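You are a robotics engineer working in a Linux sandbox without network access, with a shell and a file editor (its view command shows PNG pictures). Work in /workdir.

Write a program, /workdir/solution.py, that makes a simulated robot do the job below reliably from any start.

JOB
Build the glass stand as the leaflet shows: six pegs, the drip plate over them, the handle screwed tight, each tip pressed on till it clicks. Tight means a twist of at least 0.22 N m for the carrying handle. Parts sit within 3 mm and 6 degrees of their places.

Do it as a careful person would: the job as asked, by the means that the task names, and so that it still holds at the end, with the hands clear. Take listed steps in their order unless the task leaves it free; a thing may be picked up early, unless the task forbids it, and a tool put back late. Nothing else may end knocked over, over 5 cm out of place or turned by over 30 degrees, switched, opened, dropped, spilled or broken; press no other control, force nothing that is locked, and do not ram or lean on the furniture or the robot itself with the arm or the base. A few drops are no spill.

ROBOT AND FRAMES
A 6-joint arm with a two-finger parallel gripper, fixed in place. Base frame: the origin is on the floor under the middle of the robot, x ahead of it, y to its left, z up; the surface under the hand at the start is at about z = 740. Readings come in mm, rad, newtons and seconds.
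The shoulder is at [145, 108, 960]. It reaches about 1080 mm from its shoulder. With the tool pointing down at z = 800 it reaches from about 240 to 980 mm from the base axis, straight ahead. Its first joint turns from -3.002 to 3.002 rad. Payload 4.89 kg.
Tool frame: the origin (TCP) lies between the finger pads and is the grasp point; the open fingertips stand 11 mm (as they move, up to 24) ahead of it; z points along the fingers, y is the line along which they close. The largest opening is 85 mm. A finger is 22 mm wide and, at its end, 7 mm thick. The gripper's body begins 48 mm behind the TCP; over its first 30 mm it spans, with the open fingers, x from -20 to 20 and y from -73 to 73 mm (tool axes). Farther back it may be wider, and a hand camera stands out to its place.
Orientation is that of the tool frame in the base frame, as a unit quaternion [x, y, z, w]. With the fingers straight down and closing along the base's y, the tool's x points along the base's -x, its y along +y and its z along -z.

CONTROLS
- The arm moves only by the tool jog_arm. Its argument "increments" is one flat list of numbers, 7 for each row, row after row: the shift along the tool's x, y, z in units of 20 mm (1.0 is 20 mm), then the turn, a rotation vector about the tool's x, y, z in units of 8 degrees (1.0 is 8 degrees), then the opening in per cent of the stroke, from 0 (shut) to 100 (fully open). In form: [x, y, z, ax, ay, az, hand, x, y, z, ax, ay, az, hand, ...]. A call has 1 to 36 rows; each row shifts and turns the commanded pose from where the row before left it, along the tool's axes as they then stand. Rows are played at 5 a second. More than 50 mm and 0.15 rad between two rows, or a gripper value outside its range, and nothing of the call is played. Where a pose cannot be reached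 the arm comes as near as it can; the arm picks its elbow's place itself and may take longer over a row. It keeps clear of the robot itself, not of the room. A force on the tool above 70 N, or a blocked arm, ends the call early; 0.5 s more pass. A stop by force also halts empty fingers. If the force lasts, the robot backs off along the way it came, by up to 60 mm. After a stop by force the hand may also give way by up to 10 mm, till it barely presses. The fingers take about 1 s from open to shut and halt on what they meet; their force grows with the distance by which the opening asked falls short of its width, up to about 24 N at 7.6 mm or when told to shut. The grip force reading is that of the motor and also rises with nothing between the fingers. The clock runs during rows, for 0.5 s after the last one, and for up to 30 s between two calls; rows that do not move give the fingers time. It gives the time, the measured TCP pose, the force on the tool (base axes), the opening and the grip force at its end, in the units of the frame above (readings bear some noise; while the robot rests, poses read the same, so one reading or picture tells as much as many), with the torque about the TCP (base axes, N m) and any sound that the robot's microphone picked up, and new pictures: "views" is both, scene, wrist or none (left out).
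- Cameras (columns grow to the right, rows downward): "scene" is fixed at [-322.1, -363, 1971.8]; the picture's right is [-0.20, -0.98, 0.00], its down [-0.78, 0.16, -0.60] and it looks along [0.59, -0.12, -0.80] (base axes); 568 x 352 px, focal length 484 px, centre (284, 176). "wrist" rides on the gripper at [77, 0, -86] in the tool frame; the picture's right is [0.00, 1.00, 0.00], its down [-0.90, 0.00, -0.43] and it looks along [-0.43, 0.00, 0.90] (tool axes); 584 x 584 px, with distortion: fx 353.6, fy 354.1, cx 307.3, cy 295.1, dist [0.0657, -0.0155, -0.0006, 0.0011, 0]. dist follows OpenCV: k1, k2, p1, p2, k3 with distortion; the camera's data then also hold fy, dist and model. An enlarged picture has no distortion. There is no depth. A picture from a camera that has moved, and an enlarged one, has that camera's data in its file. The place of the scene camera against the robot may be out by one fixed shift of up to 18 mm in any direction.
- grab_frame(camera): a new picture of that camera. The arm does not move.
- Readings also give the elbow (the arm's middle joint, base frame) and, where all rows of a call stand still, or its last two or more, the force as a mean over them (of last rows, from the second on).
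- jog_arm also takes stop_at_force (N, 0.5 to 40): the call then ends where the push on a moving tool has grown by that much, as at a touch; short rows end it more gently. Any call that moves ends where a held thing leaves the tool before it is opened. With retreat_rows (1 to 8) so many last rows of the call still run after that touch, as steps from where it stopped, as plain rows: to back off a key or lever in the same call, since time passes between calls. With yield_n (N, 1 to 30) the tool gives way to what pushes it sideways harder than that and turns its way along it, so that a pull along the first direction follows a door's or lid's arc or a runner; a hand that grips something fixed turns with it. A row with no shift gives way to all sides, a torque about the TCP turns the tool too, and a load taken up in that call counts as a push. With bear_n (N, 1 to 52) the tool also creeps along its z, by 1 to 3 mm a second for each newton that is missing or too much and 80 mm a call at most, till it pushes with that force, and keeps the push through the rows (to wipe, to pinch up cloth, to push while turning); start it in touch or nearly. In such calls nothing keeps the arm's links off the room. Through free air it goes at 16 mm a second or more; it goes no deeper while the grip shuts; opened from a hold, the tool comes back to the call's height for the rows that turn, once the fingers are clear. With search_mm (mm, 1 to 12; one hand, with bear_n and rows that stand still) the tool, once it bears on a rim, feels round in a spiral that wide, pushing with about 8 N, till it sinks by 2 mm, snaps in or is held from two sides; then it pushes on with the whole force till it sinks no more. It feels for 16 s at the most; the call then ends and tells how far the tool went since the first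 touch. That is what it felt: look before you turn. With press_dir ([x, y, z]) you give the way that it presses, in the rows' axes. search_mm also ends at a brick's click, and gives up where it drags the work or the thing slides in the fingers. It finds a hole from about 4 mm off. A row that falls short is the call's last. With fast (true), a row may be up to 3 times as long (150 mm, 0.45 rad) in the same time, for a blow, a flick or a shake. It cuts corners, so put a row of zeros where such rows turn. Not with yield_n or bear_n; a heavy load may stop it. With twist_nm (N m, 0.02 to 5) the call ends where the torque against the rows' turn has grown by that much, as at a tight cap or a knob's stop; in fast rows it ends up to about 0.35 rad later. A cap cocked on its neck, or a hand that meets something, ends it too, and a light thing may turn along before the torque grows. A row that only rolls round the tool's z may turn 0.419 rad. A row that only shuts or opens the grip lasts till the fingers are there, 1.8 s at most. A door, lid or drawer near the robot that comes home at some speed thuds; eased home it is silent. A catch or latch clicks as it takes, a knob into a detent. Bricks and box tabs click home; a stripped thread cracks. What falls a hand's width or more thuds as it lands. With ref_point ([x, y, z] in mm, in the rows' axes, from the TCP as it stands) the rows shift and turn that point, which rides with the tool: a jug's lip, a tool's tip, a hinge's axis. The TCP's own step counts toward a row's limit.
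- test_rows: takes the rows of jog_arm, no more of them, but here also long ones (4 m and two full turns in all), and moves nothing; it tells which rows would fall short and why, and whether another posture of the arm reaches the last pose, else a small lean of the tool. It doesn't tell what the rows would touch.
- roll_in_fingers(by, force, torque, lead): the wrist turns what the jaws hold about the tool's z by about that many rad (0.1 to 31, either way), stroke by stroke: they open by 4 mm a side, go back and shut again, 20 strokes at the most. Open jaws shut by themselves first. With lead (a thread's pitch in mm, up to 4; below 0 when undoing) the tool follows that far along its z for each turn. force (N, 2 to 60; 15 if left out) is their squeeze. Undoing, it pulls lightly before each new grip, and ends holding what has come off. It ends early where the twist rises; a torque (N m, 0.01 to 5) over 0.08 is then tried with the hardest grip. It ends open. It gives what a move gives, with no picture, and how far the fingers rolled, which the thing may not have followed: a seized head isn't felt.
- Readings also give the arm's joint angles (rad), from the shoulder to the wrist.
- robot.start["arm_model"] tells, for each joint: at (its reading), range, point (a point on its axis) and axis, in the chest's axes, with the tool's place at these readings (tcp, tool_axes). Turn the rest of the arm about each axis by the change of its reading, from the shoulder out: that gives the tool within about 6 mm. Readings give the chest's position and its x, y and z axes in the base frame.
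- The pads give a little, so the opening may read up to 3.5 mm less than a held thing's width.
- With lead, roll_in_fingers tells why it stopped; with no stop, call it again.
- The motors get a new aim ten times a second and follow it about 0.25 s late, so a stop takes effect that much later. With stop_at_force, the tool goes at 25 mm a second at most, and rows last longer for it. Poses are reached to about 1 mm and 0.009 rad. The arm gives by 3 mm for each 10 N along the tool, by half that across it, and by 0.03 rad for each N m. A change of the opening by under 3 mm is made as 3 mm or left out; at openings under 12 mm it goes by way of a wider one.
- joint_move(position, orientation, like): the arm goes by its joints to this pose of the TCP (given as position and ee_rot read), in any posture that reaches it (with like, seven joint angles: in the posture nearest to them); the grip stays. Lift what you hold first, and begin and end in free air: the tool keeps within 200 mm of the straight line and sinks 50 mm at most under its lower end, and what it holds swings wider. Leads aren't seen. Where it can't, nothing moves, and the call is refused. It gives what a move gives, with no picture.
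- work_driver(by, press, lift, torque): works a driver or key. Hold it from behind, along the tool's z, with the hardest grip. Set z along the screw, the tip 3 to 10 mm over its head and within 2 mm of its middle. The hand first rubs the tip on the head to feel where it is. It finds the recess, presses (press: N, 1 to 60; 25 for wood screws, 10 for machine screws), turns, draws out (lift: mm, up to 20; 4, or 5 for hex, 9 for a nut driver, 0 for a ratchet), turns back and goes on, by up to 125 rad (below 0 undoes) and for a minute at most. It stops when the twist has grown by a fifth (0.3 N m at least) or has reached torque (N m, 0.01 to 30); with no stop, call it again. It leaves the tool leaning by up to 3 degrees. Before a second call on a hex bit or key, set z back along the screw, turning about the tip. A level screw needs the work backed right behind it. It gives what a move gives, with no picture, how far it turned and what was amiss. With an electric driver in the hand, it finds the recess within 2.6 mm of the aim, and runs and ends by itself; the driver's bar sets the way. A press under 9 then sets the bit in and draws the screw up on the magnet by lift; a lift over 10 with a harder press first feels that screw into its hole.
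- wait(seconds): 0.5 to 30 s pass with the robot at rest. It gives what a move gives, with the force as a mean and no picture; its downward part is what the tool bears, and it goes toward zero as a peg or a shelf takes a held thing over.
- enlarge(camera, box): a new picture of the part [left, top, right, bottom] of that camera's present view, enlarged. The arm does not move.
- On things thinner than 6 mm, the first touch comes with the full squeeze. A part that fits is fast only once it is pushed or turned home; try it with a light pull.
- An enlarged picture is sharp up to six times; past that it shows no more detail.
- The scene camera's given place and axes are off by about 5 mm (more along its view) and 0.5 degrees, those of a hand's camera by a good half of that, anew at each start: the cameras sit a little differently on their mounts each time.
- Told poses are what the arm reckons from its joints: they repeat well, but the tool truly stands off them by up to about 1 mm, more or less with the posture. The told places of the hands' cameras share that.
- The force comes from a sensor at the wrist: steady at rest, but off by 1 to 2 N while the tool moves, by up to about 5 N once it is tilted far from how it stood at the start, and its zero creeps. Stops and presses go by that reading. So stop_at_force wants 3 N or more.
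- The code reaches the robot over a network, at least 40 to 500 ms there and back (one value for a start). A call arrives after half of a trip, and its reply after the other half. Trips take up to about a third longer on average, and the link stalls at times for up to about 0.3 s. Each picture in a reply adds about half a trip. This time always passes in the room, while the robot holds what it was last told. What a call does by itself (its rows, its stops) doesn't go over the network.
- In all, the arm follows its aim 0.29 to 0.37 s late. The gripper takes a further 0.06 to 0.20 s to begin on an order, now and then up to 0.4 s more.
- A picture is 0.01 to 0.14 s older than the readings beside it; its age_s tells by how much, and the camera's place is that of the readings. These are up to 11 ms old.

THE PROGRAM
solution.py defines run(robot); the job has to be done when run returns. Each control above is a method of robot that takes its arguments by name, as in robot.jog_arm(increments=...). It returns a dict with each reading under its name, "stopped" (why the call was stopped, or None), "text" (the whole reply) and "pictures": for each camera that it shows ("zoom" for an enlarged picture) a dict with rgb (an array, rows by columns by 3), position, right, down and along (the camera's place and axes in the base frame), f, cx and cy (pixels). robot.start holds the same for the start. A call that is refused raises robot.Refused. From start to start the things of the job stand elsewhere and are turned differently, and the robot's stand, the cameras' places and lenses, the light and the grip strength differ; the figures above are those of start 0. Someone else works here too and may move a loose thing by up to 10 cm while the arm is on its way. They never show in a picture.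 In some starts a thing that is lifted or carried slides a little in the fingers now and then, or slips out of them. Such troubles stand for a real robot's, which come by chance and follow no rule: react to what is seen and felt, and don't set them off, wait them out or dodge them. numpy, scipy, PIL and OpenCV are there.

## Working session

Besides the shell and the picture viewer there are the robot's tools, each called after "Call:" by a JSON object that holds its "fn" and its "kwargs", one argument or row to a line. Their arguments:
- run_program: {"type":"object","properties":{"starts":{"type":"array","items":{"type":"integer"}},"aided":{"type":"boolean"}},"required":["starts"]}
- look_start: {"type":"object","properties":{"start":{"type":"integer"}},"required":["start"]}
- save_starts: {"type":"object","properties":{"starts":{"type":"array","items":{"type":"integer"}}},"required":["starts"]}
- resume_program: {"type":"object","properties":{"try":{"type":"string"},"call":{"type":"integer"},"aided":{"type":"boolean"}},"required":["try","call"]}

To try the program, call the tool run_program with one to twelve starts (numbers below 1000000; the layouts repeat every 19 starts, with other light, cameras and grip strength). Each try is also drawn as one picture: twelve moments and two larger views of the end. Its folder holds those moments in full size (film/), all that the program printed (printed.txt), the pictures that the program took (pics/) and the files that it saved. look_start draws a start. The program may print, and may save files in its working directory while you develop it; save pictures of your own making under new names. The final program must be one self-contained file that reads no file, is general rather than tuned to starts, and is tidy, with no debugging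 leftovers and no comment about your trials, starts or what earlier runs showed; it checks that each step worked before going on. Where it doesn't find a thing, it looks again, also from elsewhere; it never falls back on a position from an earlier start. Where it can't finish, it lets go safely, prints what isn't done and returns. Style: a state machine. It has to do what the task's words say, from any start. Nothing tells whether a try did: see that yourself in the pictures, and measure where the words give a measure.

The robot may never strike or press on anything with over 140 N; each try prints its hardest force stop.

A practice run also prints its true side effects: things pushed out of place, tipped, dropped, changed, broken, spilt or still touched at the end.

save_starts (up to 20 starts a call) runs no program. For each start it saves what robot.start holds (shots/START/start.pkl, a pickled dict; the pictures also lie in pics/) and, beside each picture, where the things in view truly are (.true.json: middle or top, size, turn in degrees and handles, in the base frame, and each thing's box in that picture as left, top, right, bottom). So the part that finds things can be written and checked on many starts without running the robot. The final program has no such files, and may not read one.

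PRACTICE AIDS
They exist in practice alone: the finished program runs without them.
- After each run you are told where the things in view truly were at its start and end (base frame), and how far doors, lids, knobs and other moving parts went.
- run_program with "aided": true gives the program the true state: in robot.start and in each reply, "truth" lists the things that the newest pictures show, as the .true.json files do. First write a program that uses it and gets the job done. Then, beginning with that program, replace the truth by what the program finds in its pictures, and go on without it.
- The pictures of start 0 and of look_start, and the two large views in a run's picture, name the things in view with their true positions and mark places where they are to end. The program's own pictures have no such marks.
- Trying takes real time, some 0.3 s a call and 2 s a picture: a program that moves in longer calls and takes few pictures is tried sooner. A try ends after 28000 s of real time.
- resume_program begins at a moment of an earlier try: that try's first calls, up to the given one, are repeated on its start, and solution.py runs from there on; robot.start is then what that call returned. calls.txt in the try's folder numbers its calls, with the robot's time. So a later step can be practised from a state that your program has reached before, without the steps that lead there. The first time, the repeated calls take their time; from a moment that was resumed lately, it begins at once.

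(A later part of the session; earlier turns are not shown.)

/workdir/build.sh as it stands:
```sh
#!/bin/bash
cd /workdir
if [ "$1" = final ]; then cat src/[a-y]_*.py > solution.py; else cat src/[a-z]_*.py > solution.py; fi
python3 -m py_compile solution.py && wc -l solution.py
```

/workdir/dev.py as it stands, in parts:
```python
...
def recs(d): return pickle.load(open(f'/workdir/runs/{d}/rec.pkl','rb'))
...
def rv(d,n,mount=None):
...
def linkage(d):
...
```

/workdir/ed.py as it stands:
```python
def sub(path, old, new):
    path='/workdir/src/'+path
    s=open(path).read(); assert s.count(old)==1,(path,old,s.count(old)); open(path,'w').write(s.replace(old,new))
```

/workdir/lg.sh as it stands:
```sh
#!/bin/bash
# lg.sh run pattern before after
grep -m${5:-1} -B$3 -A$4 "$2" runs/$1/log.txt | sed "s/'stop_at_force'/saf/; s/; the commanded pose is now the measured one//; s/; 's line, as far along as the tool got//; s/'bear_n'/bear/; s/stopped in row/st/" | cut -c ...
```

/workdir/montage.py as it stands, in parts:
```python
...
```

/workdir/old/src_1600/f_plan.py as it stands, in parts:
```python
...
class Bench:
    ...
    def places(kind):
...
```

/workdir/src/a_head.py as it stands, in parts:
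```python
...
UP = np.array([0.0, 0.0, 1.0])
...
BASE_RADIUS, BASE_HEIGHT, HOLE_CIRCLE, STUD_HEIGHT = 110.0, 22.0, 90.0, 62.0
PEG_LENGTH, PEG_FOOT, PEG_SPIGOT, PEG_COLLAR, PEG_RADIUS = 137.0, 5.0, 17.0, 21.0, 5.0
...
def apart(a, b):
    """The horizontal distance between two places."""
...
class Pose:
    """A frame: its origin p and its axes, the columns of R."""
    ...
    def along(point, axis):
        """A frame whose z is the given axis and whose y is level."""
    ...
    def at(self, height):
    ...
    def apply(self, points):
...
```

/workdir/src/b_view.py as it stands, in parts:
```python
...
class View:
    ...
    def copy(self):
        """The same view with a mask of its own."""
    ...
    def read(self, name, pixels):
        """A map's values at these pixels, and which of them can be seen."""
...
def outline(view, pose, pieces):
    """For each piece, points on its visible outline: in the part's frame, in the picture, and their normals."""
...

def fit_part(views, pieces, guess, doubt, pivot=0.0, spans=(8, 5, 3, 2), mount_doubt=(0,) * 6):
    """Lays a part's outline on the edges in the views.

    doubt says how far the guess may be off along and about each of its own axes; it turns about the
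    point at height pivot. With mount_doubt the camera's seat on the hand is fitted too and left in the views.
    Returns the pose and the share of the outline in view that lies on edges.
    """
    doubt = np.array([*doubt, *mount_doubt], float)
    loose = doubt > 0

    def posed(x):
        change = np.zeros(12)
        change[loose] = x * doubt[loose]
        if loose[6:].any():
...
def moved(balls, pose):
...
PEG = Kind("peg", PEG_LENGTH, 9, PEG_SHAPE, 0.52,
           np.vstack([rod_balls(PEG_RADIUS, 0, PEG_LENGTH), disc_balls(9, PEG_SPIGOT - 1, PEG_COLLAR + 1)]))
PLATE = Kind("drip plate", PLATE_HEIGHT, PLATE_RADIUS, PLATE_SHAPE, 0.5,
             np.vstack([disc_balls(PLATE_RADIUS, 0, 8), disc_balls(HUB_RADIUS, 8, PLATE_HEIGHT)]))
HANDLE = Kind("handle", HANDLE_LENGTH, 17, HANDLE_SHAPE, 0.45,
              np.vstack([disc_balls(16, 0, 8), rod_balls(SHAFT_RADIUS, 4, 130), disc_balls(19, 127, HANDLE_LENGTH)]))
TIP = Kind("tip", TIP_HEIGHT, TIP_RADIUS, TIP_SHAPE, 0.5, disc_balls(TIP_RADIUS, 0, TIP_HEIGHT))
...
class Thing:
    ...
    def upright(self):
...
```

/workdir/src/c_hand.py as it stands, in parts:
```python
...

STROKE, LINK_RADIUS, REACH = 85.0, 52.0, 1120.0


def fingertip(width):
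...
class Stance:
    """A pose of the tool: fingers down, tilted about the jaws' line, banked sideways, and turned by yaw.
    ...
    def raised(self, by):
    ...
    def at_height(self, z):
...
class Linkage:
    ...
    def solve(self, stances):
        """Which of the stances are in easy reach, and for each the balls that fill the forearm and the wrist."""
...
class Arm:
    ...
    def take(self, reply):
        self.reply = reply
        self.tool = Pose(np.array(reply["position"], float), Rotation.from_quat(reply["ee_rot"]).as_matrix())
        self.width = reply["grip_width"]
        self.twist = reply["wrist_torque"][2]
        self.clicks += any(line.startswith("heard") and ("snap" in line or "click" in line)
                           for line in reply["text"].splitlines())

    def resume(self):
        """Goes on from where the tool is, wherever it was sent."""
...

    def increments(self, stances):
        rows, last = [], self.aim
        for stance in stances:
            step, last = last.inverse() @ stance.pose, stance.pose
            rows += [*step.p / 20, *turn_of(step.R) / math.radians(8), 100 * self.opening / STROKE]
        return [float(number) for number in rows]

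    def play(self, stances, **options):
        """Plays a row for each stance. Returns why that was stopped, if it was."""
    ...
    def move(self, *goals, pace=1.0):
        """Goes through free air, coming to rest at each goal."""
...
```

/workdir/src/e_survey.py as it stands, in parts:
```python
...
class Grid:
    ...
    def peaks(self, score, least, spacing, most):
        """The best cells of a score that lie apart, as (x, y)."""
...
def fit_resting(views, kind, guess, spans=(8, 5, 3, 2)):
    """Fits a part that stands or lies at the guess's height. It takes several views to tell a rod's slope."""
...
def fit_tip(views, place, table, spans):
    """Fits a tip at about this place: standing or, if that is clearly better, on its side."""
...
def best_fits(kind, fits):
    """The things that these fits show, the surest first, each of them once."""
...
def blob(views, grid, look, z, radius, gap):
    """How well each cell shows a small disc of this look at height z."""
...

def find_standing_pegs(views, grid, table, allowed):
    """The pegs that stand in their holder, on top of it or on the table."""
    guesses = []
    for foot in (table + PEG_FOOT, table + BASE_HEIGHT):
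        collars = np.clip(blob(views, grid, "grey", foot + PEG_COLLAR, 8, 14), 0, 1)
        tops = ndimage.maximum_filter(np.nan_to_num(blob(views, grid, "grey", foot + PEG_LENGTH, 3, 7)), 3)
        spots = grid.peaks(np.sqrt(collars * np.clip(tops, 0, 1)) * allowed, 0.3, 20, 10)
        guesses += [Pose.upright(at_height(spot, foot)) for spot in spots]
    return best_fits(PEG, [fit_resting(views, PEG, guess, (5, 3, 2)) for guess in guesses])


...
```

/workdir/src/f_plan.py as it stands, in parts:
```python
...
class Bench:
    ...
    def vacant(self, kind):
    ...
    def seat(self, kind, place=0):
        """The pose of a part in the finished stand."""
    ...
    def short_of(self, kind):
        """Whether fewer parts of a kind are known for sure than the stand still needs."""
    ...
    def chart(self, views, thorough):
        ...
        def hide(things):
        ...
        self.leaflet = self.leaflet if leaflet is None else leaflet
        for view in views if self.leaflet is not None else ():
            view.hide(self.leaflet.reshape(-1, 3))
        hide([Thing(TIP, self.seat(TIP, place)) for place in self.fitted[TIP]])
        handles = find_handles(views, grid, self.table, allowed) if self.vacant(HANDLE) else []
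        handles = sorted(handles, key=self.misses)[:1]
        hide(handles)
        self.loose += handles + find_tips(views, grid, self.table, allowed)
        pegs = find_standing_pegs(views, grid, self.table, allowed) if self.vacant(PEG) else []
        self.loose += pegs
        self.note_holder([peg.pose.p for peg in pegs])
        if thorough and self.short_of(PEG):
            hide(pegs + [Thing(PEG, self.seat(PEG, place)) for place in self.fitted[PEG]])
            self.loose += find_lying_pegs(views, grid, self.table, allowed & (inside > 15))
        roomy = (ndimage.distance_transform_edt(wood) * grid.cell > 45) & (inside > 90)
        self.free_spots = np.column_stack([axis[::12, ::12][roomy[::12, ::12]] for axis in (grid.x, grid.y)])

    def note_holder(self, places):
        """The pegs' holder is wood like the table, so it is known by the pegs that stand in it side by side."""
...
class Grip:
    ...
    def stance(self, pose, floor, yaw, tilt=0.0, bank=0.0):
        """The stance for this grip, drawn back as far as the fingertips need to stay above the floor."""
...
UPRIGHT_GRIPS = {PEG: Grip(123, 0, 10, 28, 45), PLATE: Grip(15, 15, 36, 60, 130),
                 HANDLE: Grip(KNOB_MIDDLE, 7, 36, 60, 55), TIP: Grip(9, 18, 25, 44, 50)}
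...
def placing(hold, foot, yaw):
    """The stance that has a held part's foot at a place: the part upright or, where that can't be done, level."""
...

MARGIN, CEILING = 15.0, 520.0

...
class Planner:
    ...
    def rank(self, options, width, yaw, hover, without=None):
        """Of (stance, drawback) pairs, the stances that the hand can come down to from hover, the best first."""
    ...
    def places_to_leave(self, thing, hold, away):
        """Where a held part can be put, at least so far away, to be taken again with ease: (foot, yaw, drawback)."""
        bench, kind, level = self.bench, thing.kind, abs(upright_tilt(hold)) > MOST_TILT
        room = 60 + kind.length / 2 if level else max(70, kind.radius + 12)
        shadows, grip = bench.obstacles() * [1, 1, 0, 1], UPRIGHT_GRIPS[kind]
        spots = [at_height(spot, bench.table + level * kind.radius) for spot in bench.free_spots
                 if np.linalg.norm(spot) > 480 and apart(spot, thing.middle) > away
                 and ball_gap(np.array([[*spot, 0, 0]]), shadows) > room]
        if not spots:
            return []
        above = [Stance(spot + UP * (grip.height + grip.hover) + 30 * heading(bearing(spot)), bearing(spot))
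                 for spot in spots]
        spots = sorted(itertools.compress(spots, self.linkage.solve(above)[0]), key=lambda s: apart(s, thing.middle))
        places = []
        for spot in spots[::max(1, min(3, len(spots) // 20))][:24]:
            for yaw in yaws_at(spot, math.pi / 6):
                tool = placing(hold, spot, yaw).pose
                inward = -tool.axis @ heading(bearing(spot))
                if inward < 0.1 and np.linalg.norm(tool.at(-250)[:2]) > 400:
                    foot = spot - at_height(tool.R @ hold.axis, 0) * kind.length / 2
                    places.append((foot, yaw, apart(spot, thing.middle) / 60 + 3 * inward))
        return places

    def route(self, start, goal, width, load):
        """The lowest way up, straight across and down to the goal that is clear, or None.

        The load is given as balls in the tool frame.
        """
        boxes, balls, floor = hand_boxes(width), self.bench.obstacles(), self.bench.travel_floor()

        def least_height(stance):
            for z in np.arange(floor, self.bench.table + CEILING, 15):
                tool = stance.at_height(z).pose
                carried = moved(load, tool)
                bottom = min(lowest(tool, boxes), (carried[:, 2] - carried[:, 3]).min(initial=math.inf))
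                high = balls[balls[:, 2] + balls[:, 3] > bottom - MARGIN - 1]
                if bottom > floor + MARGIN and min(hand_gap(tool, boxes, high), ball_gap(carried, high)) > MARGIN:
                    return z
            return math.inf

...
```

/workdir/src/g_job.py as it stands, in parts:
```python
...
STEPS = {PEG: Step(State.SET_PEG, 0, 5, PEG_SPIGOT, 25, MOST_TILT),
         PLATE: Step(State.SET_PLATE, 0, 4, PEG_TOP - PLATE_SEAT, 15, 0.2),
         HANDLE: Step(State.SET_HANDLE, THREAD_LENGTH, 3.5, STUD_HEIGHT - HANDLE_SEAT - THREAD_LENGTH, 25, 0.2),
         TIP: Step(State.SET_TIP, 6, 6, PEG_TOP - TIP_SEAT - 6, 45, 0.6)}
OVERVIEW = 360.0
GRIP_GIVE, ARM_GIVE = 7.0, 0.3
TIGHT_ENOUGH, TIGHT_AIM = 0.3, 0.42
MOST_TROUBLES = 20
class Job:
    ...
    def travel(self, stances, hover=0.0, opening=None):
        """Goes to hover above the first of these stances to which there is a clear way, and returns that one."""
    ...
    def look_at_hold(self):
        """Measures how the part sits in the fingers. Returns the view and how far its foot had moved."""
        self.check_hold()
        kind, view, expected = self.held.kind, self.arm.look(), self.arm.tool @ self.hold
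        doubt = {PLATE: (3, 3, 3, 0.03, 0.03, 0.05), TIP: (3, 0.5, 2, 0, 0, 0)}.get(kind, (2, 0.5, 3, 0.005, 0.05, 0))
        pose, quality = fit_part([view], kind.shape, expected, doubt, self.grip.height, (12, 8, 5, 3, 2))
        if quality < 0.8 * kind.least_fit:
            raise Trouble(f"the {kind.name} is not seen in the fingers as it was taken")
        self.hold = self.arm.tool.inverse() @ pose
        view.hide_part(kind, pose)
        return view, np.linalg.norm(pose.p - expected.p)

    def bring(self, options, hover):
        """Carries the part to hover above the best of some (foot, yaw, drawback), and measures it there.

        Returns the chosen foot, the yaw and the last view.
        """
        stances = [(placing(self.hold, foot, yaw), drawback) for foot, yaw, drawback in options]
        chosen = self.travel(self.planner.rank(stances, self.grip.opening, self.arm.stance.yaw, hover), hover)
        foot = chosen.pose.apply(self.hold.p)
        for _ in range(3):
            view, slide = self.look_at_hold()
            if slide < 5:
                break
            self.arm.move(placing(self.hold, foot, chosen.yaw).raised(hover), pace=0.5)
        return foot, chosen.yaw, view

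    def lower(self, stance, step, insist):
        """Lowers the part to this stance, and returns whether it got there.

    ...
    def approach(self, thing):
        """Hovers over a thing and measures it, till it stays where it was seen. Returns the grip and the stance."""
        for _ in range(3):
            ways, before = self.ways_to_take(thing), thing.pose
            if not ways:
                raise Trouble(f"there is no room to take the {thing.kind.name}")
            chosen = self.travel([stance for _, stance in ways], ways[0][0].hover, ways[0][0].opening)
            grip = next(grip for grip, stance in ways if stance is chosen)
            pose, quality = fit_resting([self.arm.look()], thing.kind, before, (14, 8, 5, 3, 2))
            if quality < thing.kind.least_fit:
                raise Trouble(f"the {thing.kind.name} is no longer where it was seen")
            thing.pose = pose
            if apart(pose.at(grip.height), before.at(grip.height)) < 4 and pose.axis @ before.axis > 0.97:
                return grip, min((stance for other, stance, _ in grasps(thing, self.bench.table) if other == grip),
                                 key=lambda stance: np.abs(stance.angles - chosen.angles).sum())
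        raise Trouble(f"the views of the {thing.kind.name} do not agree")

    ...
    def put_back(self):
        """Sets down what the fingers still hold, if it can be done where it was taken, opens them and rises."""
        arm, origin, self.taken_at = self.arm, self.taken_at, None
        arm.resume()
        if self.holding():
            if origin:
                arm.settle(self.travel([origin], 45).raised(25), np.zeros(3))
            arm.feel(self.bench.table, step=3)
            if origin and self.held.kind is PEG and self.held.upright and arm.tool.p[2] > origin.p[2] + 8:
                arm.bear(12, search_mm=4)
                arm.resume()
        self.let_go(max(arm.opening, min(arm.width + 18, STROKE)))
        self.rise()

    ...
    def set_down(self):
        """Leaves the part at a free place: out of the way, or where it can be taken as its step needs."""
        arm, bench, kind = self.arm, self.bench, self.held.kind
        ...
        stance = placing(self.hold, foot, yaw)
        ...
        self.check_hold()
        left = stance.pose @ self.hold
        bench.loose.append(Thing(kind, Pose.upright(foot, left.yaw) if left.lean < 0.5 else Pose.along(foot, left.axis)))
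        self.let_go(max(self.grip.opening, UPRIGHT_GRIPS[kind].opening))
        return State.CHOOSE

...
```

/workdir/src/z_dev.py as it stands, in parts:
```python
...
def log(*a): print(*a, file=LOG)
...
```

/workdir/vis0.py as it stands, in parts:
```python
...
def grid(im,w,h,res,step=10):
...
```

```bash
cd /workdir && cat > t60.py <<'E'
from dev import *
ims=[]
for d,ns in (('025_start159',[194,196]),('025_start161',[183,185])):
    for n in ns:
        v=rv(d,n); h=v.rec['hold']; pose=v.tool@Pose(h[1],h[2])
        im=v.rgb[...,::-1].copy()
        for _,_,s,_ in outline(v,pose,HANDLE.shape):
            for p in s: cv2.circle(im,tuple(np.rint(p).astype(int)),1,(0,0,255),-1)
        ims.append(im)
cv2.imwrite('v1.png',np.vstack([np.hstack(ims[:2]),np.hstack(ims[2:])]))
E
python3 t60.py; W=200 ./lg.sh 025_start159 '== fetch.*handle' 0 32; grep -n "^18[5-9]\|^ *18[5-9]" runs/025_start161/calls.txt | cut -c1-300
```

```text
== fetch #170 [284.3] handle[ 408. -245.  752.]
  #172 [288.3] 2r g100  p[185.0, -624.7, 1099.5] F[0.0, 0.0, 0.8] Tz-0.01 w85.3 j6 -1.869 
  #173 [293.0] 20r g40  p[403.7, -238.4, 879.6] F[-1.2, -0.1, 1.2] Tz-0.08 w34.4 j6 0.086 
  #174 pic
  fit handle q0.61 d[ 1.91 -0.98  0.16] tool[ -9.89   1.94 148.84] ax[-817.32   -3.79] 
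  #175 [294.9] 5r g40  p[406.0, -238.5, 810.7] F[-0.9, -0.2, 1.5] Tz-0.04 w34.4 j6 0.089 
  #176 [295.9] 2r g40  p[405.9, -239.3, 811.7] F[-1.0, 0.0, 1.3] Tz-0.06 w34.4 j6 0.087 
  #177 [298.4] 9r g40 {saf: 5} p[405.3, -239.5, 769.7] F[-0.6, 0.1, 1.2] Tz-0.03 w34.4 j6 0.087 
  #178 [300.1] 2r g0  p[405.3, -239.5, 769.9] F[-0.8, 0.0, 1.4] Tz-0.04 w13.7 j6 0.087 
== set_down #178 [300.1] 
  #180 [307.2] 31r g0  p[529.7, -224.1, 854.5] F[-0.6, -0.5, -0.4] Tz0.07 w13.7 j6 0.337 
  #181 pic
  fit handle q0.54 d[-0.91  0.41  1.31] tool[45.44 -0.59 53.05] ax[-837.86   10.13] 
  #182 [308.8] 4r g0  p[528.7, -222.8, 819.6] F[-0.5, -0.9, -0.4] Tz0.08 w13.7 j6 0.326 
  #183 [310.8] 11r g0 {saf: 4} p[529.0, -222.5, 809.3] F[-1.1, -0.4, 1.1] Tz0.1 w13.7 j6 0.318 st 7: touch
  #184 [312.5] 2r g71  p[529.0, -222.5, 809.2] F[-0.7, -0.6, 0.8] Tz0.08 w60.1 j6 0.319 
== fetch #184 [312.5] handle[ 538. -240.  815.]
  #186 [317.8] 22r g71  p[538.4, -240.3, 940.0] F[-0.2, 0.1, 0.9] Tz-0.02 w60.1 j6 0.328 
  #187 pic
  fit handle q0.68 d[ 0.47 -1.51  0.  ] tool[ -1.09  -0.92 200.03] ax[0.27 4.46] 
  #188 [319.0] 2r g71  p[538.8, -241.5, 926.8] F[0.0, 0.1, 0.9] Tz0.0 w60.1 j6 0.328 
  #189 [321.5] 9r g71 {saf: 5} p[538.8, -241.2, 884.1] F[-0.2, -0.2, 0.9] Tz0.01 w60.1 j6 0.328 
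  #190 [323.1] 2r g0  p[538.8, -241.2, 884.4] F[-0.3, -0.3, 1.1] Tz0.01 w34.9 j6 0.33 
== set_handle #190 [323.1] 
  #192 [331.1] 36r g0  p[528.1, -429.5, 990.7] F[-0.4, -0.3, -0.2] Tz0.02 w34.9 j6 -1.475 
  #193 [332.4] 3r g0  p[528.0, -430.0, 970.9] F[-0.2, 0.0, 0.3] Tz0.02 w34.9 j6 -1.475 
  #194 pic
  fit handle q0.38 d[-4.8  -4.29 -0.48] tool[  5.89  -1.33 144.94] ax[-37.38   7.99] 
  #195 [333.6] 2r g0  p[528.5, -428.3, 971.8] F[-0.3, -0.4, -0.3] Tz0.02 w34.9 j6 -1.491 
  #196 pic
  fit handle q0.42 d[ 0.23 -0.21 -0.58] tool[  5.82  -1.63 145.52] ax[-37.16  10.01] 
  fit ? q0.73 d[-0.39 -0.58  0.  ] tool[ 10.17  -2.01 231.61] ax[-37.87   2.3 ] 
  #197 [335.1] 3r g0  p[527.9, -429.5, 965.6] F[-1.3, 1.3, 28.5] Tz0.0 w34.9 j6 -1.492 
185:185 347.6 s grab_frame
186:186 349.4 s jog_arm
187:187 352.4 s jog_arm
188:188 358.9 s jog_arm
189:189 360.5 s jog_arm
```

View /workdir/v1.png

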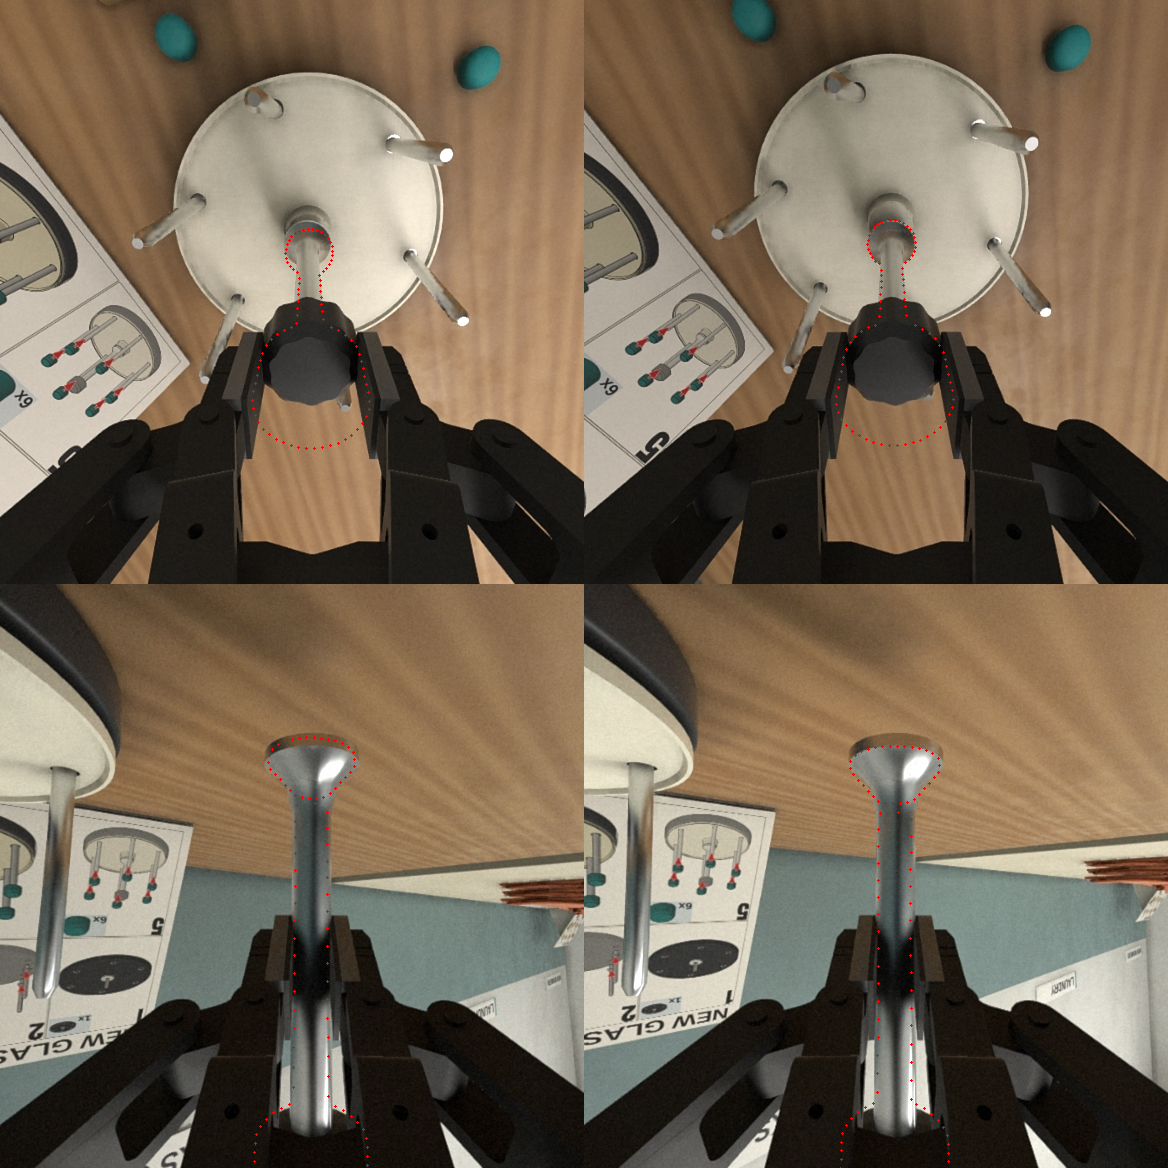

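```bash
cd /workdir && grep -n "fitted\|== fetch.*handle" runs/025_start164/log.txt | cut -c1-200; grep -n "fitted\|== fetch.*handle" runs/025_start160/log.txt | cut -c1-260; W=200 ./lg.sh 025_start160 'closed to 0.0 mm on the tip' 9 0;  W=200 ./lg.sh 025_start161 'TROUBLE recover' 0 42 | tail -26; cat > t61.py <<'E'
from dev import *
d='025_start161'; L=linkage(d); v=rv(d,185); f=v.tool.R
yaw=math.atan2(-f[0,1],f[1,1]); tilt=math.atan2(f[2,0],-f[2,2]); print(yaw,tilt,v.tool.p)
for t in (tilt,tilt+0.1):
  for z in (860,822,810,800):
    ok,balls=L.solve([Stance(at_height(v.tool.p,z),yaw,t)]); print(round(t,2),z,ok,balls[0][[0,11,15,19,22]].round()[:,:3].tolist())
E
python3 t61.py
```

```text
34:  fitted {'peg': [], 'drip plate': [], 'handle': [], 'tip': []} loose [('drip plate', 653, -159, 752, 0), ('handle', 278, -464, 758, 89), ('tip', 442, -711, 750, 0), ('tip', 211, -549, 750, 0), ('t
147:  fitted {'peg': [0, 1, 2, 3, 4, 5], 'drip plate': [], 'handle': [], 'tip': []} loose [('drip plate', 653, -159, 752, 0), ('handle', 278, -464, 758, 89), ('tip', 441, -711, 750, 0), ('tip', 168, -
179:  fitted {'peg': [0, 1, 2, 3, 4, 5], 'drip plate': [0], 'handle': [], 'tip': []} loose [('handle', 278, -464, 759, 89), ('tip', 150, -515, 750, 0), ('tip', 168, -401, 750, 0), ('tip', 371, -247, 7
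180:== fetch #168 [316.9] handle[ 278. -464.  759.]
205:  fitted {'peg': [0, 1, 2, 3, 4, 5], 'drip plate': [0], 'handle': [], 'tip': []} loose [('handle', 290, -388, 760, 92), ('tip', 441, -711, 750, 0), ('tip', 168, -401, 750, 0), ('tip', 150, -515, 7
206:== fetch #193 [365.6] handle[ 290. -388.  760.]
222:== fetch #207 [399.3] handle[ 113. -624.  815.]
290:  fitted {'peg': [0, 1, 2, 3, 4, 5], 'drip plate': [0], 'handle': [0], 'tip': []} loose [('tip', 442, -711, 750, 0), ('tip', 211, -549, 750, 0), ('tip', 150, -515, 750, 0), ('tip', 168, -401, 750,
422:  fitted {'peg': [0, 1, 2, 3, 4, 5], 'drip plate': [0], 'handle': [0], 'tip': [0, 1, 2, 3, 4, 5]} loose [] missing [] base [ 493.53 -394.85  739.66]  cpu 0.7
36:  fitted {'peg': [], 'drip plate': [], 'handle': [], 'tip': []} loose [('drip plate', 610, -76, 752, 0), ('handle', 371, -207, 758, 89), ('tip', 341, -683, 750, 0), ('tip', 70, -589, 750, 0), ('tip', 264, -336, 750, 0), ('tip', 300, -288, 750, 0), ('tip', 2
159:  fitted {'peg': [0, 1, 2, 3, 4, 5], 'drip plate': [], 'handle': [], 'tip': []} loose [('drip plate', 610, -76, 752, 0), ('handle', 371, -207, 757, 89), ('tip', 341, -683, 750, 0), ('tip', 70, -589, 750, 0), ('tip', 264, -336, 750, 0), ('tip', 300, -288, 7
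189:  fitted {'peg': [0, 1, 2, 3, 4, 5], 'drip plate': [0], 'handle': [], 'tip': []} loose [('handle', 371, -207, 757, 89), ('tip', 341, -684, 750, 0), ('tip', 70, -589, 750, 0), ('tip', 334, -446, 750, 0), ('tip', 300, -288, 750, 0), ('tip', 293, -403, 750, 0
190:== fetch #178 [306.6] handle[ 371. -207.  757.]
214:  fitted {'peg': [0, 1, 2, 3, 4, 5], 'drip plate': [0], 'handle': [], 'tip': []} loose [('handle', 406, -196, 757, 89), ('tip', 341, -683, 750, 0), ('tip', 70, -589, 750, 0), ('tip', 293, -402, 750, 0), ('tip', 264, -337, 750, 0), ('tip', 300, -288, 750, 0
215:== fetch #202 [344.9] handle[ 406. -196.  757.]
232:== fetch #217 [377.8] handle[ 528. -109.  815.]
296:  fitted {'peg': [0, 1, 2, 3, 4, 5], 'drip plate': [0], 'handle': [0], 'tip': []} loose [('tip', 341, -683, 750, 0), ('tip', 70, -589, 750, 0), ('tip', 294, -403, 750, 0), ('tip', 264, -336, 750, 0), ('tip', 300, -288, 750, 0), ('tip', 334, -446, 750, 0)] 
319:  fitted {'peg': [0, 1, 2, 3, 4, 5], 'drip plate': [0], 'handle': [0], 'tip': []} loose [('tip', 341, -684, 750, 0), ('tip', 70, -589, 750, 0), ('tip', 237, -436, 750, 0), ('tip', 293, -403, 750, 0), ('tip', 264, -337, 750, 0), ('tip', 300, -288, 750, 0)] 
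456:  fitted {'peg': [0, 1, 2, 3, 4, 5], 'drip plate': [0], 'handle': [0], 'tip': [0, 1, 2, 3, 4, 5]} loose [] missing [] base [ 458.95 -359.48  739.96]  cpu 0.6
  fitted {'peg': [0, 1, 2, 3, 4, 5], 'drip plate': [0], 'handle': [0], 'tip': []} loose [('tip', 341, -683, 750, 0), ('tip', 70, -589, 750, 0), ('tip', 294, -403, 750, 0), ('tip', 264, -336, 750, 0), 
== fetch #281 [546.9] tip[ 334. -446.  750.]
  #283 [549.2] 2r g100  p[166.4, -526.9, 1100.3] F[0.0, 0.2, 0.5] Tz-0.01 w84.7 j6 -1.93 
  #284 [553.2] 15r g52  p[333.9, -446.6, 817.1] F[-0.6, 0.3, 0.1] Tz0.0 w44.8 j6 -2.327 
  #285 pic
  fit tip q1.00 d[-0.12 -0.49  0.  ] tool[-0.28  0.21 77.14] ax[2.46 3.73] 
  #286 [554.5] 2r g52  p[333.8, -446.5, 809.3] F[0.4, 0.1, 0.3] Tz-0.01 w44.8 j6 -2.327 
  #287 [557.1] 9r g52 {saf: 5} p[334.0, -446.5, 766.4] F[0.0, 0.1, 0.4] Tz-0.01 w44.8 j6 -2.327 
  #288 [559.1] 2r g0  p[334.1, -446.4, 766.3] F[-0.4, 0.2, 0.6] Tz0.0 w0.0 j6 -2.33 
!! TROUBLE fetch the fingers closed to 0.0 mm on the tip
  #205 [388.3] 2r g100  p[233.4, -617.1, 1100.1] F[0.3, 0.8, 0.9] Tz0.01 w84.8 j6 -1.874 
  #206 [394.2] 25r g40  p[576.2, -152.3, 877.7] F[0.3, 0.0, 0.1] Tz0.0 w34.1 j6 -1.023 
  #207 pic
  fit handle q0.55 d[ 2.4  -1.23  0.03] tool[ 16.63  -2.11 152.27] ax[-850.78   18.07] 
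  #208 [396.6] 5r g40  p[577.3, -152.2, 810.1] F[0.5, 0.4, -0.1] Tz0.0 w34.1 j6 -1.04 
  #209 [397.8] 2r g40  p[577.3, -152.2, 810.2] F[0.4, 0.0, 0.0] Tz0.0 w34.1 j6 -1.04 
  #210 [399.1] 2r g40  p[578.0, -150.8, 810.2] F[-0.2, 0.1, -0.6] Tz0.03 w34.1 j6 -1.038 
  #211 [401.7] 9r g40 {saf: 5} p[577.9, -151.1, 769.1] F[0.9, -0.1, -0.1] Tz-0.02 w34.1 j6 -1.038 
  #212 [403.5] 2r g0  p[577.9, -151.1, 769.2] F[0.8, 0.0, 0.3] Tz0.01 w13.5 j6 -1.038 
== set_down #212 [403.5] 
  #214 [411.6] 34r g0  p[592.6, -204.9, 877.7] F[-0.6, -1.6, 0.9] Tz0.24 w13.5 j6 -0.595 
  #215 pic
  fit handle q0.64 d[-4.52  0.38  1.58] tool[73.97  0.38 54.29] ax[-893.97    2.62] 
  #216 [413.6] 4r g0  p[588.9, -205.2, 842.6] F[-0.8, -1.5, 0.9] Tz0.23 w13.5 j6 -0.559 
  #217 [415.8] 11r g0 {saf: 4} p[589.3, -205.5, 832.4] F[-0.7, -1.8, 2.1] Tz0.24 w13.5 j6 -0.559 st 7: touch
  #218 [417.8] 2r g71  p[589.3, -205.5, 832.5] F[-0.4, -1.5, 1.4] Tz0.21 w60.3 j6 -0.557 
== fetch #218 [417.8] handle[ 605. -205.  815.]
  #220 [423.5] 22r g71  p[604.3, -203.9, 939.3] F[-0.2, 0.0, 0.3] Tz0.01 w60.3 j6 -0.597 
  #221 pic
  fit handle q0.76 d[ 1.66 -1.16  0.  ] tool[ -0.68  -2.24 199.44] ax[-6.01  1.98] 
  #222 [425.2] 2r g71  p[605.6, -205.0, 926.8] F[-0.2, 0.0, 1.0] Tz0.03 w60.3 j6 -0.597 
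  #223 [426.4] 2r g71  p[607.1, -206.0, 927.1] F[-0.3, 1.0, 0.5] Tz0.01 w60.3 j6 -0.586 
  #224 [427.7] 2r g71  p[606.0, -206.4, 927.0] F[-0.2, 1.2, 0.2] Tz0.01 w60.3 j6 -0.588 
  #225 [430.3] 9r g71 {saf: 5} p[606.3, -206.1, 884.3] F[-0.4, 0.2, 1.1] Tz0.01 w60.3 j6 -0.588 
  #226 [432.1] 2r g0  p[606.3, -206.1, 884.5] F[-0.5, 0.1, 1.2] Tz0.01 w34.8 j6 -0.588 
== set_handle #226 [432.1] 
-0.001713727475052833 -1.0849561603356657 [ 561.  -205.   860.4]
-1.08 860 [ True] [[206.0, -219.0, 1294.0], [202.0, -213.0, 902.0], [310.0, -145.0, 902.0], [347.0, -205.0, 973.0], [404.0, -205.0, 943.0]]
-1.08 822 [ True] [[230.0, -257.0, 1252.0], [202.0, -213.0, 864.0], [310.0, -145.0, 864.0], [347.0, -205.0, 935.0], [404.0, -205.0, 905.0]]
-1.08 810 [ True] [[237.0, -268.0, 1238.0], [202.0, -213.0, 852.0], [310.0, -145.0, 852.0], [347.0, -205.0, 923.0], [404.0, -205.0, 893.0]]
-1.08 800 [ True] [[242.0, -276.0, 1227.0], [202.0, -213.0, 842.0], [310.0, -145.0, 842.0], [347.0, -205.0, 913.0], [404.0, -205.0, 883.0]]
-0.98 860 [ True] [[192.0, -184.0, 1320.0], [211.0, -212.0, 929.0], [317.0, -141.0, 929.0], [359.0, -205.0, 994.0], [413.0, -205.0, 958.0]]
-0.98 822 [ True] [[220.0, -225.0, 1283.0], [211.0, -212.0, 891.0], [317.0, -141.0, 891.0], [359.0, -205.0, 956.0], [413.0, -205.0, 920.0]]
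-0.98 810 [ True] [[228.0, -237.0, 1270.0], [211.0, -212.0, 879.0], [317.0, -141.0, 879.0], [359.0, -205.0, 944.0], [413.0, -205.0, 908.0]]
-0.98 800 [ True] [[234.0, -247.0, 1259.0], [211.0, -212.0, 869.0], [317.0, -141.0, 869.0], [359.0, -205.0, 934.0], [413.0, -205.0, 898.0]]
```

```bash
cd /workdir && python3 - <<'E'
import glob,re
for d in sorted(glob.glob('runs/02[0-35]_*')):
    try: txt=open(d+'/log.txt').read()
    except: continue
    for l in txt.split('\n'):
        if l.startswith('  fitted'):
            fit=eval(l[l.index('{'):l.index('}')+1]); loose=eval(l[l.index('loose')+6:l.index('missing')])
            for k,n in (('peg',6),('tip',6),('handle',1),('drip plate',1)):
                c=sum(t[0]==k for t in loose)+len(fit[k])
                if c!=n: print(d[5:],k,c,[t[1:] for t in loose if t[0]==k])
E
cat t55.py; W=260 ./lg.sh 025_start158 fitted 0 0 3
```

```text
025_start158 peg 7 [(293, -765, 813, 0), (329, -730, 813, 0), (400, -730, 813, 0), (364, -766, 813, 0), (365, -695, 813, 0), (329, -801, 813, 0), (346, -695, 830, 0)]
from dev import *
import re
def find_handle2(views, grid, table, allowed):
    def knobs(z):
        cut = grid.cut(views, "black", z)
        return grid.peaks((grid.mean(cut, 12) - grid.mean(cut, 33, 25)) * allowed, 0.3, 30, 3)
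    guesses = [Pose.upright(at_height(spot, table)) for spot in knobs(table + KNOB_MIDDLE)]
    for spot in knobs(table + KNOB_RADIUS):
        knob = at_height(spot, table + KNOB_RADIUS)
        ways = ring(1, 0, count=90)
        def strip(way, off):
            side=np.cross(UP,way)
            return share(views,'grey',[knob + r*way + o*side for r in range(25,80,5) for o in off],0)
        scores=[strip(w,(-4,0,4))-max(strip(w,(14,)),strip(w,(-14,))) for w in ways]
        way=ways[np.argmax(scores)]
        guesses.append(Pose.along(knob + way*KNOB_MIDDLE, -way))
    fits = [fit_resting(views, HANDLE, guess, (12, 8, 5, 3, 2)) for guess in guesses]
    return fits
def groups(d):
    G=[];prev=None
    for r in recs(d):
        if r['state']=='survey':
            if prev!='survey' or len(G[-1])==4: G.append([])
            G[-1].append(r['n'])
        prev=r['state']
    return G
if __name__=='__main__':
    d='024_start154'; v=rv(d,216)
    L=v.maps['light']; 
    for nm,p in (('knob',(405,236)),('floor',(540,330)),('robotbase',(545,150)),('wood',(300,350)),('tip',(438,156))): print(nm,L[p[1]-2:p[1]+3,p[0]-2:p[0]+3].mean().round(2))
    out=[]
    for d in sorted(glob.glob('runs/017_*')):
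        d=d[5:]; g=groups(d)[0]; vs=[rv(d,n) for n in g]
        t=[t for v in vs for t in th(v,'carrying handle')][0]; c=np.array(t['centre'])
        best=max((share(vs,'dark',ring(6,0,count=8)+c+a*62,0),tuple(a)) for a in ring(1,0,count=72)); k=c+np.array(best[1])*62 if t['tilt']>45 else c+62*UP
        vals=[v.sample('light',ring(7,0,count=12)+k) for v in vs]
        print(d,[round(float(a[s].mean()),2) for a,s in vals if s.sum()>8], 'floor',[round(float(np.median(a[s])),2) for a,s in (v.sample('light',ring(60,740,(300,-100))) for v in vs) if s.sum()>5])
  fitted {'peg': [], 'drip plate': [], 'handle': [], 'tip': []} loose [('drip plate', 793, -266, 752, 0), ('handle', 565, -369, 760, 91), ('tip', 189, -659, 750, 0), ('tip', 277, -655, 750, 0), ('tip', 336, -614, 750, 0), ('tip', 579, -664, 750, 0), ('tip', 45
--
  fitted {'peg': [0, 1], 'drip plate': [], 'handle': [], 'tip': []} loose [('drip plate', 793, -267, 752, 0), ('handle', 565, -369, 760, 91), ('tip', 189, -659, 750, 0), ('tip', 278, -655, 750, 0), ('tip', 474, -723, 750, 0), ('tip', 337, -615, 750, 0), ('tip'
--
  fitted {'peg': [0, 1, 2, 3, 4, 5], 'drip plate': [], 'handle': [], 'tip': []} loose [('drip plate', 793, -266, 752, 0), ('handle', 564, -369, 760, 91), ('tip', 189, -660, 750, 0), ('tip', 278, -655, 750, 0), ('tip', 337, -615, 750, 0), ('tip', 475, -723, 750
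```

```bash
cd /workdir && cat > t62.py <<'E'
from dev import *
from multiprocessing import Pool
K={k.name:k for k in STEPS}
def one(d):
    out=[]
    for r in recs(d):
        if r['hold'] is None or not r['state'].startswith('set_'): continue
        v=rv(d,r['n']); kind=K[r['hold'][0]]; e=v.tool@Pose(r['hold'][1],r['hold'][2])
        doubt = {PLATE: (3, 3, 3, 0.03, 0.03, 0.05), TIP: (3, 0.5, 2, 0, 0, 0)}.get(kind, (2, 0.5, 3, 0.005, 0.05, 0))
        h=UPRIGHT_GRIPS[kind].height if r['state']!='set_down' else 85
        F=[fit_part([v],kind.shape,Pose(e.p-UP*s,e.R),doubt,h,(12,8,5,3,2)) for s in (0,7,14,21)]
        out.append((d,r['n'],r['state'],[round(q,2) for p,q in F],[round((p.p-e.p)[2],1) for p,q in F]))
    return out
D=[d[5:] for d in sorted(glob.glob('runs/02[035]_*'))]
with Pool(2) as p: O=sum(p.map(one,D),[])
pickle.dump(O,open('/tmp/t62.pkl','wb'))
for st in ('set_peg','set_plate','set_down','set_handle','set_tip'):
    o=[x for x in O if x[2]==st]; q=np.array([x[3] for x in o]); z=np.array([x[4] for x in o])
    print(st,len(o),'q0 pct',np.percentile(q[:,0],[0,5,50]),'gain pct',np.percentile(q[:,1:].max(1)-q[:,0],[50,90,99,100]))
    for x in o:
        if max(x[3][1:])-x[3][0]>0.06: print('   ',x)
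E
time python3 t62.py
```

```text
set_peg 180 q0 pct [0.75 0.8  0.97] gain pct [-0.26 -0.13  0.    0.01]
set_plate 30 q0 pct [0.72 0.73 0.8 ] gain pct [0.   0.   0.02 0.02]
set_down 35 q0 pct [0.46 0.47 0.62] gain pct [-0.12  0.01  0.11  0.13]
    ('020_start114', 182, 'set_down', [0.62, 0.68, 0.45, 0.4], [np.float64(-1.2), np.float64(-1.5), np.float64(-7.0), np.float64(-16.7)])
    ('020_start123', 182, 'set_down', [0.47, 0.6, 0.36, 0.39], [np.float64(3.4), np.float64(-2.3), np.float64(-15.3), np.float64(-20.3)])
set_handle 33 q0 pct [0.38 0.47 0.58] gain pct [0.01 0.06 0.25 0.32]
    ('025_start158', 218, 'set_handle', [0.6, 0.58, 0.67, 0.38], [np.float64(-0.9), np.float64(-1.1), np.float64(-1.3), np.float64(-18.3)])
    ('025_start159', 194, 'set_handle', [0.38, 0.49, 0.7, 0.67], [np.float64(-0.5), np.float64(-7.0), np.float64(-20.0), np.float64(-20.3)])
    ('025_start163', 194, 'set_handle', [0.53, 0.62, 0.48, 0.55], [np.float64(0.4), np.float64(-0.7), np.float64(-10.3), np.float64(-16.8)])
set_tip 180 q0 pct [0.59 0.65 0.77] gain pct [-0.12 -0.04  0.04  0.11]
    ('025_start159', 363, 'set_tip', [0.6, 0.71, 0.31, 0.48], [np.float64(0.5), np.float64(-2.3), np.float64(-15.3), np.float64(-21.7)])
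real	0m36.096s
user	1m6.397s
sys	0m0.458s
```

```bash
cd /workdir && cp -r src old/src_1930 && python3 - <<'E'
from ed import sub
sub('g_job.py','''        pose, quality = fit_part([view], kind.shape, expected, doubt, self.grip.height, (12, 8, 5, 3, 2))
        if quality < 0.8 * kind.least_fit:''','''        guesses = [Pose(expected.p - sag * UP, expected.R) for sag in (0, 7, 14, 21)]
        pose, quality = max((fit_part([view], kind.shape, guess, doubt, self.grip.height, WIDE) for guess in guesses),
                            key=lambda fit: fit[1] - 0.005 * np.linalg.norm(fit[0].p - expected.p))
        if quality < 0.9 * kind.least_fit:''')
sub('g_job.py','''        stances = [(placing(self.hold, foot, yaw), drawback) for foot, yaw, drawback in options]
        chosen = self.travel(self.planner.rank(stances, self.grip.opening, self.arm.stance.yaw, hover), hover)
        foot = chosen.pose.apply(self.hold.p)
        for _ in range(3):
            view, slide = self.look_at_hold()
            if slide < 5:
                break
            self.arm.move(placing(self.hold, foot, chosen.yaw).raised(hover), pace=0.5)
        return foot, chosen.yaw, view
''','''        for _ in range(3):
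            stances = [(placing(self.hold, foot, yaw), drawback) for foot, yaw, drawback in options]
            chosen = self.travel(self.planner.rank(stances, self.grip.opening, self.arm.stance.yaw, hover), hover)
            foot = chosen.pose.apply(self.hold.p)
            view, slide = self.look_at_hold()
            if slide < 5:
                break
        return foot, chosen.yaw, view
''')
sub('c_hand.py','''        self.twist = reply["wrist_torque"][2]
''','''        self.push, self.twist = reply["contact_force"][2], reply["wrist_torque"][2]
''')
sub('c_hand.py','''    def increments(self, stances):''','''    def ease_off(self):
        """Gives way upwards till the tool no longer presses on anything."""
        for _ in range(5):
            self.resume()
            if self.push < 7:
                break
            self.play([self.stance.raised(ARM_GIVE * self.push)] * 2)

    def increments(self, stances):''')
sub('c_hand.py','''STROKE, LINK_RADIUS, REACH = 85.0, 52.0, 1120.0
''','''STROKE, LINK_RADIUS, REACH = 85.0, 52.0, 1120.0
GRIP_GIVE, ARM_GIVE = 7.0, 0.3
''')
sub('g_job.py','''GRIP_GIVE, ARM_GIVE = 7.0, 0.3
''','')
sub('g_job.py','''        arm, origin, self.taken_at = self.arm, self.taken_at, None
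        arm.resume()
''','''        arm, origin, self.taken_at = self.arm, self.taken_at, None
        arm.ease_off()
''')
sub('f_plan.py','''                carried = moved(load, tool)
''','''                carried = moved(load, Pose(tool.p - SAG * UP, tool.R))
''')
sub('f_plan.py','''MARGIN, CEILING = 15.0, 520.0''','''MARGIN, SAG, CEILING = 15.0, 15.0, 520.0''')
sub('f_plan.py','''        The load is given as balls in the tool frame.''','''        The load is given as balls in the tool frame, and has room to sag in the fingers.''')
sub('f_plan.py','''                if inward < 0.1 and np.linalg.norm(tool.at(-250)[:2]) > 400:
                    foot = spot - at_height(tool.R @ hold.axis, 0) * kind.length / 2
                    places.append((foot, yaw, apart(spot, thing.middle) / 60 + 3 * inward))''','''                cramped = max(0.0, 480 - np.linalg.norm(tool.at(-250)[:2]))
                if inward < 0.1 and cramped < 80:
                    foot = spot - at_height(tool.R @ hold.axis, 0) * kind.length / 2
                    places.append((foot, yaw, apart(spot, thing.middle) / 60 + 3 * inward + cramped / 15))''')
sub('b_view.py','''def fit_part(views, pieces, guess, doubt, pivot=0.0, spans=(8, 5, 3, 2), mount_doubt=(0,) * 6):''','''NARROW, USUAL, WIDE = (5, 3, 2), (8, 5, 3, 2), (12, 8, 5, 3, 2)


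def fit_part(views, pieces, guess, doubt, pivot=0.0, spans=USUAL, mount_doubt=(0,) * 6):''')
sub('b_view.py','''    point at height pivot. With mount_doubt the camera's seat on the hand is fitted too and left in the views.
''','''    point at height pivot. spans are the pixels within which edges are sought, round by round.
    With mount_doubt the camera's seat on the hand is fitted too and left in the views.
''')
import glob
for f in glob.glob('src/[d-y]_*.py'):
    s=open(f).read(); t=s.replace('(12, 8, 5, 3, 2)','WIDE').replace('spans=(8, 5, 3, 2)','spans=USUAL').replace('(5, 3, 2)','NARROW').replace('(14, 8, 5, 3, 2)','WIDE')
    open(f,'w').write(t)
E
grep -n "WIDE\|NARROW\|USUAL\|spans" src/[a-y]*.py | cut -c1-170
```

```text
src/b_view.py:149:NARROW, USUAL, WIDE = (5, 3, 2), (8, 5, 3, 2), (12, 8, 5, 3, 2)
src/b_view.py:152:def fit_part(views, pieces, guess, doubt, pivot=0.0, spans=USUAL, mount_doubt=(0,) * 6):
src/b_view.py:156:    point at height pivot. spans are the pixels within which edges are sought, round by round.
src/b_view.py:177:    for span in spans:
src/e_survey.py:60:                          spans=(12, 8, 5), mount_doubt=mount_doubt)
src/e_survey.py:119:def fit_resting(views, kind, guess, spans=USUAL):
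src/e_survey.py:127:    return fit_part(views, kind.shape, guess, doubt, kind.length / 2, spans)
src/e_survey.py:130:def fit_tip(views, place, table, spans):
src/e_survey.py:132:    pose, quality = fit_resting(views, TIP, Pose.upright(at_height(place, table)), spans)
src/e_survey.py:137:    lying = max((fit_resting(views, TIP, guess, spans[-3:]) for guess in guesses), key=lambda fit: fit[1])
src/e_survey.py:164:    return best_fits(PEG, [fit_resting(views, PEG, guess, NARROW) for guess in guesses])
src/e_survey.py:229:    fits = [fit_resting(views, HANDLE, guess, spans) for guess in guesses for spans in ((5, 4, 3, 2), WIDE)]
src/e_survey.py:236:    return best_fits(TIP, [fit_tip(views, spot, table, NARROW) for spot in spots])
src/f_plan.py:75:        pose, quality = fit_part(views, self.stand_shape(), self.base, (3, 3, 0, 0, 0, 0.03), spans=WIDE)
src/f_plan.py:102:            pose, quality = fit_part(views, PEG.shape, seat, (1, 1, 0, 0.01, 0.01, 0), spans=(4, 3, 2))
src/g_job.py:165:        pose, quality = max((fit_part([view], kind.shape, guess, doubt, self.grip.height, WIDE) for guess in guesses),
src/g_job.py:245:            pose, quality = fit_resting([self.arm.look()], thing.kind, before, WIDE)
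src/g_job.py:336:                                 spans=WIDE, mount_doubt=(2.5, 2.5, 4, 0.004, 0.004, 0.004))
```

```bash
cd /workdir && python3 - <<'E'
from ed import sub
sub('e_survey.py','''def find_standing_pegs(views, grid, table, allowed):
    """The pegs that stand in their holder, on top of it or on the table."""
    guesses = []
    for foot in (table + PEG_FOOT, table + BASE_HEIGHT):
        collars = np.clip(blob(views, grid, "grey", foot + PEG_COLLAR, 8, 14), 0, 1)
        tops = ndimage.maximum_filter(np.nan_to_num(blob(views, grid, "grey", foot + PEG_LENGTH, 3, 7)), 3)
        spots = grid.peaks(np.sqrt(collars * np.clip(tops, 0, 1)) * allowed, 0.3, 20, 10)
        guesses += [Pose.upright(at_height(spot, foot)) for spot in spots]
    return best_fits(PEG, [fit_resting(views, PEG, guess, NARROW) for guess in guesses])
''','''def find_standing_pegs(views, grid, foot, allowed):
    """The pegs that stand with their feet at about this height."""
    collars = np.clip(blob(views, grid, "grey", foot + PEG_COLLAR, 8, 14), 0, 1)
    tops = ndimage.maximum_filter(np.nan_to_num(blob(views, grid, "grey", foot + PEG_LENGTH, 3, 7)), 3)
    spots = grid.peaks(np.sqrt(collars * np.clip(tops, 0, 1)) * allowed, 0.3, 20, 10)
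    return best_fits(PEG, [fit_resting(views, PEG, Pose.upright(at_height(spot, foot)), NARROW) for spot in spots])
''')
sub('f_plan.py','''        pegs = find_standing_pegs(views, grid, self.table, allowed) if self.vacant(PEG) else []
        self.loose += pegs
        self.note_holder([peg.pose.p for peg in pegs])
        if thorough and self.short_of(PEG):
            hide(pegs + [Thing(PEG, self.seat(PEG, place)) for place in self.fitted[PEG]])
''','''        pegs = find_standing_pegs(views, grid, self.table + PEG_FOOT, allowed) if self.vacant(PEG) else []
        self.loose += pegs
        self.note_holder([peg.pose.p for peg in pegs])
        if thorough and self.short_of(PEG):
            hide(pegs + [Thing(PEG, self.seat(PEG, place)) for place in self.fitted[PEG]])
            self.loose += find_standing_pegs(views, grid, self.table + BASE_HEIGHT, allowed)
''')
sub('e_survey.py','''def fit_tip(views, place, table, spans):
    """Fits a tip at about this place: standing or, if that is clearly better, on its side."""
    pose, quality = fit_resting(views, TIP, Pose.upright(at_height(place, table)), spans)''','''def fit_tip(views, place, table):
    """Fits a tip at about this place: standing or, if that is clearly better, on its side."""
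    pose, quality = fit_resting(views, TIP, Pose.upright(at_height(place, table)), NARROW)''')
sub('e_survey.py','guess, spans[-3:])','guess, NARROW)')
sub('e_survey.py','fit_tip(views, spot, table, NARROW)','fit_tip(views, spot, table)')
sub('g_job.py','''        left = stance.pose @ self.hold
        bench.loose.append(Thing(kind, Pose.upright(foot, left.yaw) if left.lean < 0.5 else Pose.along(foot, left.axis)))
''','''        left = stance.pose @ self.hold
        pose = Pose.upright(foot, left.yaw) if left.lean < 0.5 else Pose.along(foot, left.axis)
        bench.loose.append(Thing(kind, pose))
''')
E
./build.sh; awk 'length>120' src/[a-y]*.py; python3 mc.py handle 4;  python3 mc.py 'drip plate' 4; python3 mc.py tip 4
```

```text
1770 solution.py
handle Counter({'sok': 72, 'ok': 4})
drip plate Counter({'ok': 75, 'sok': 1})
tip Counter({'ok': 76})
```

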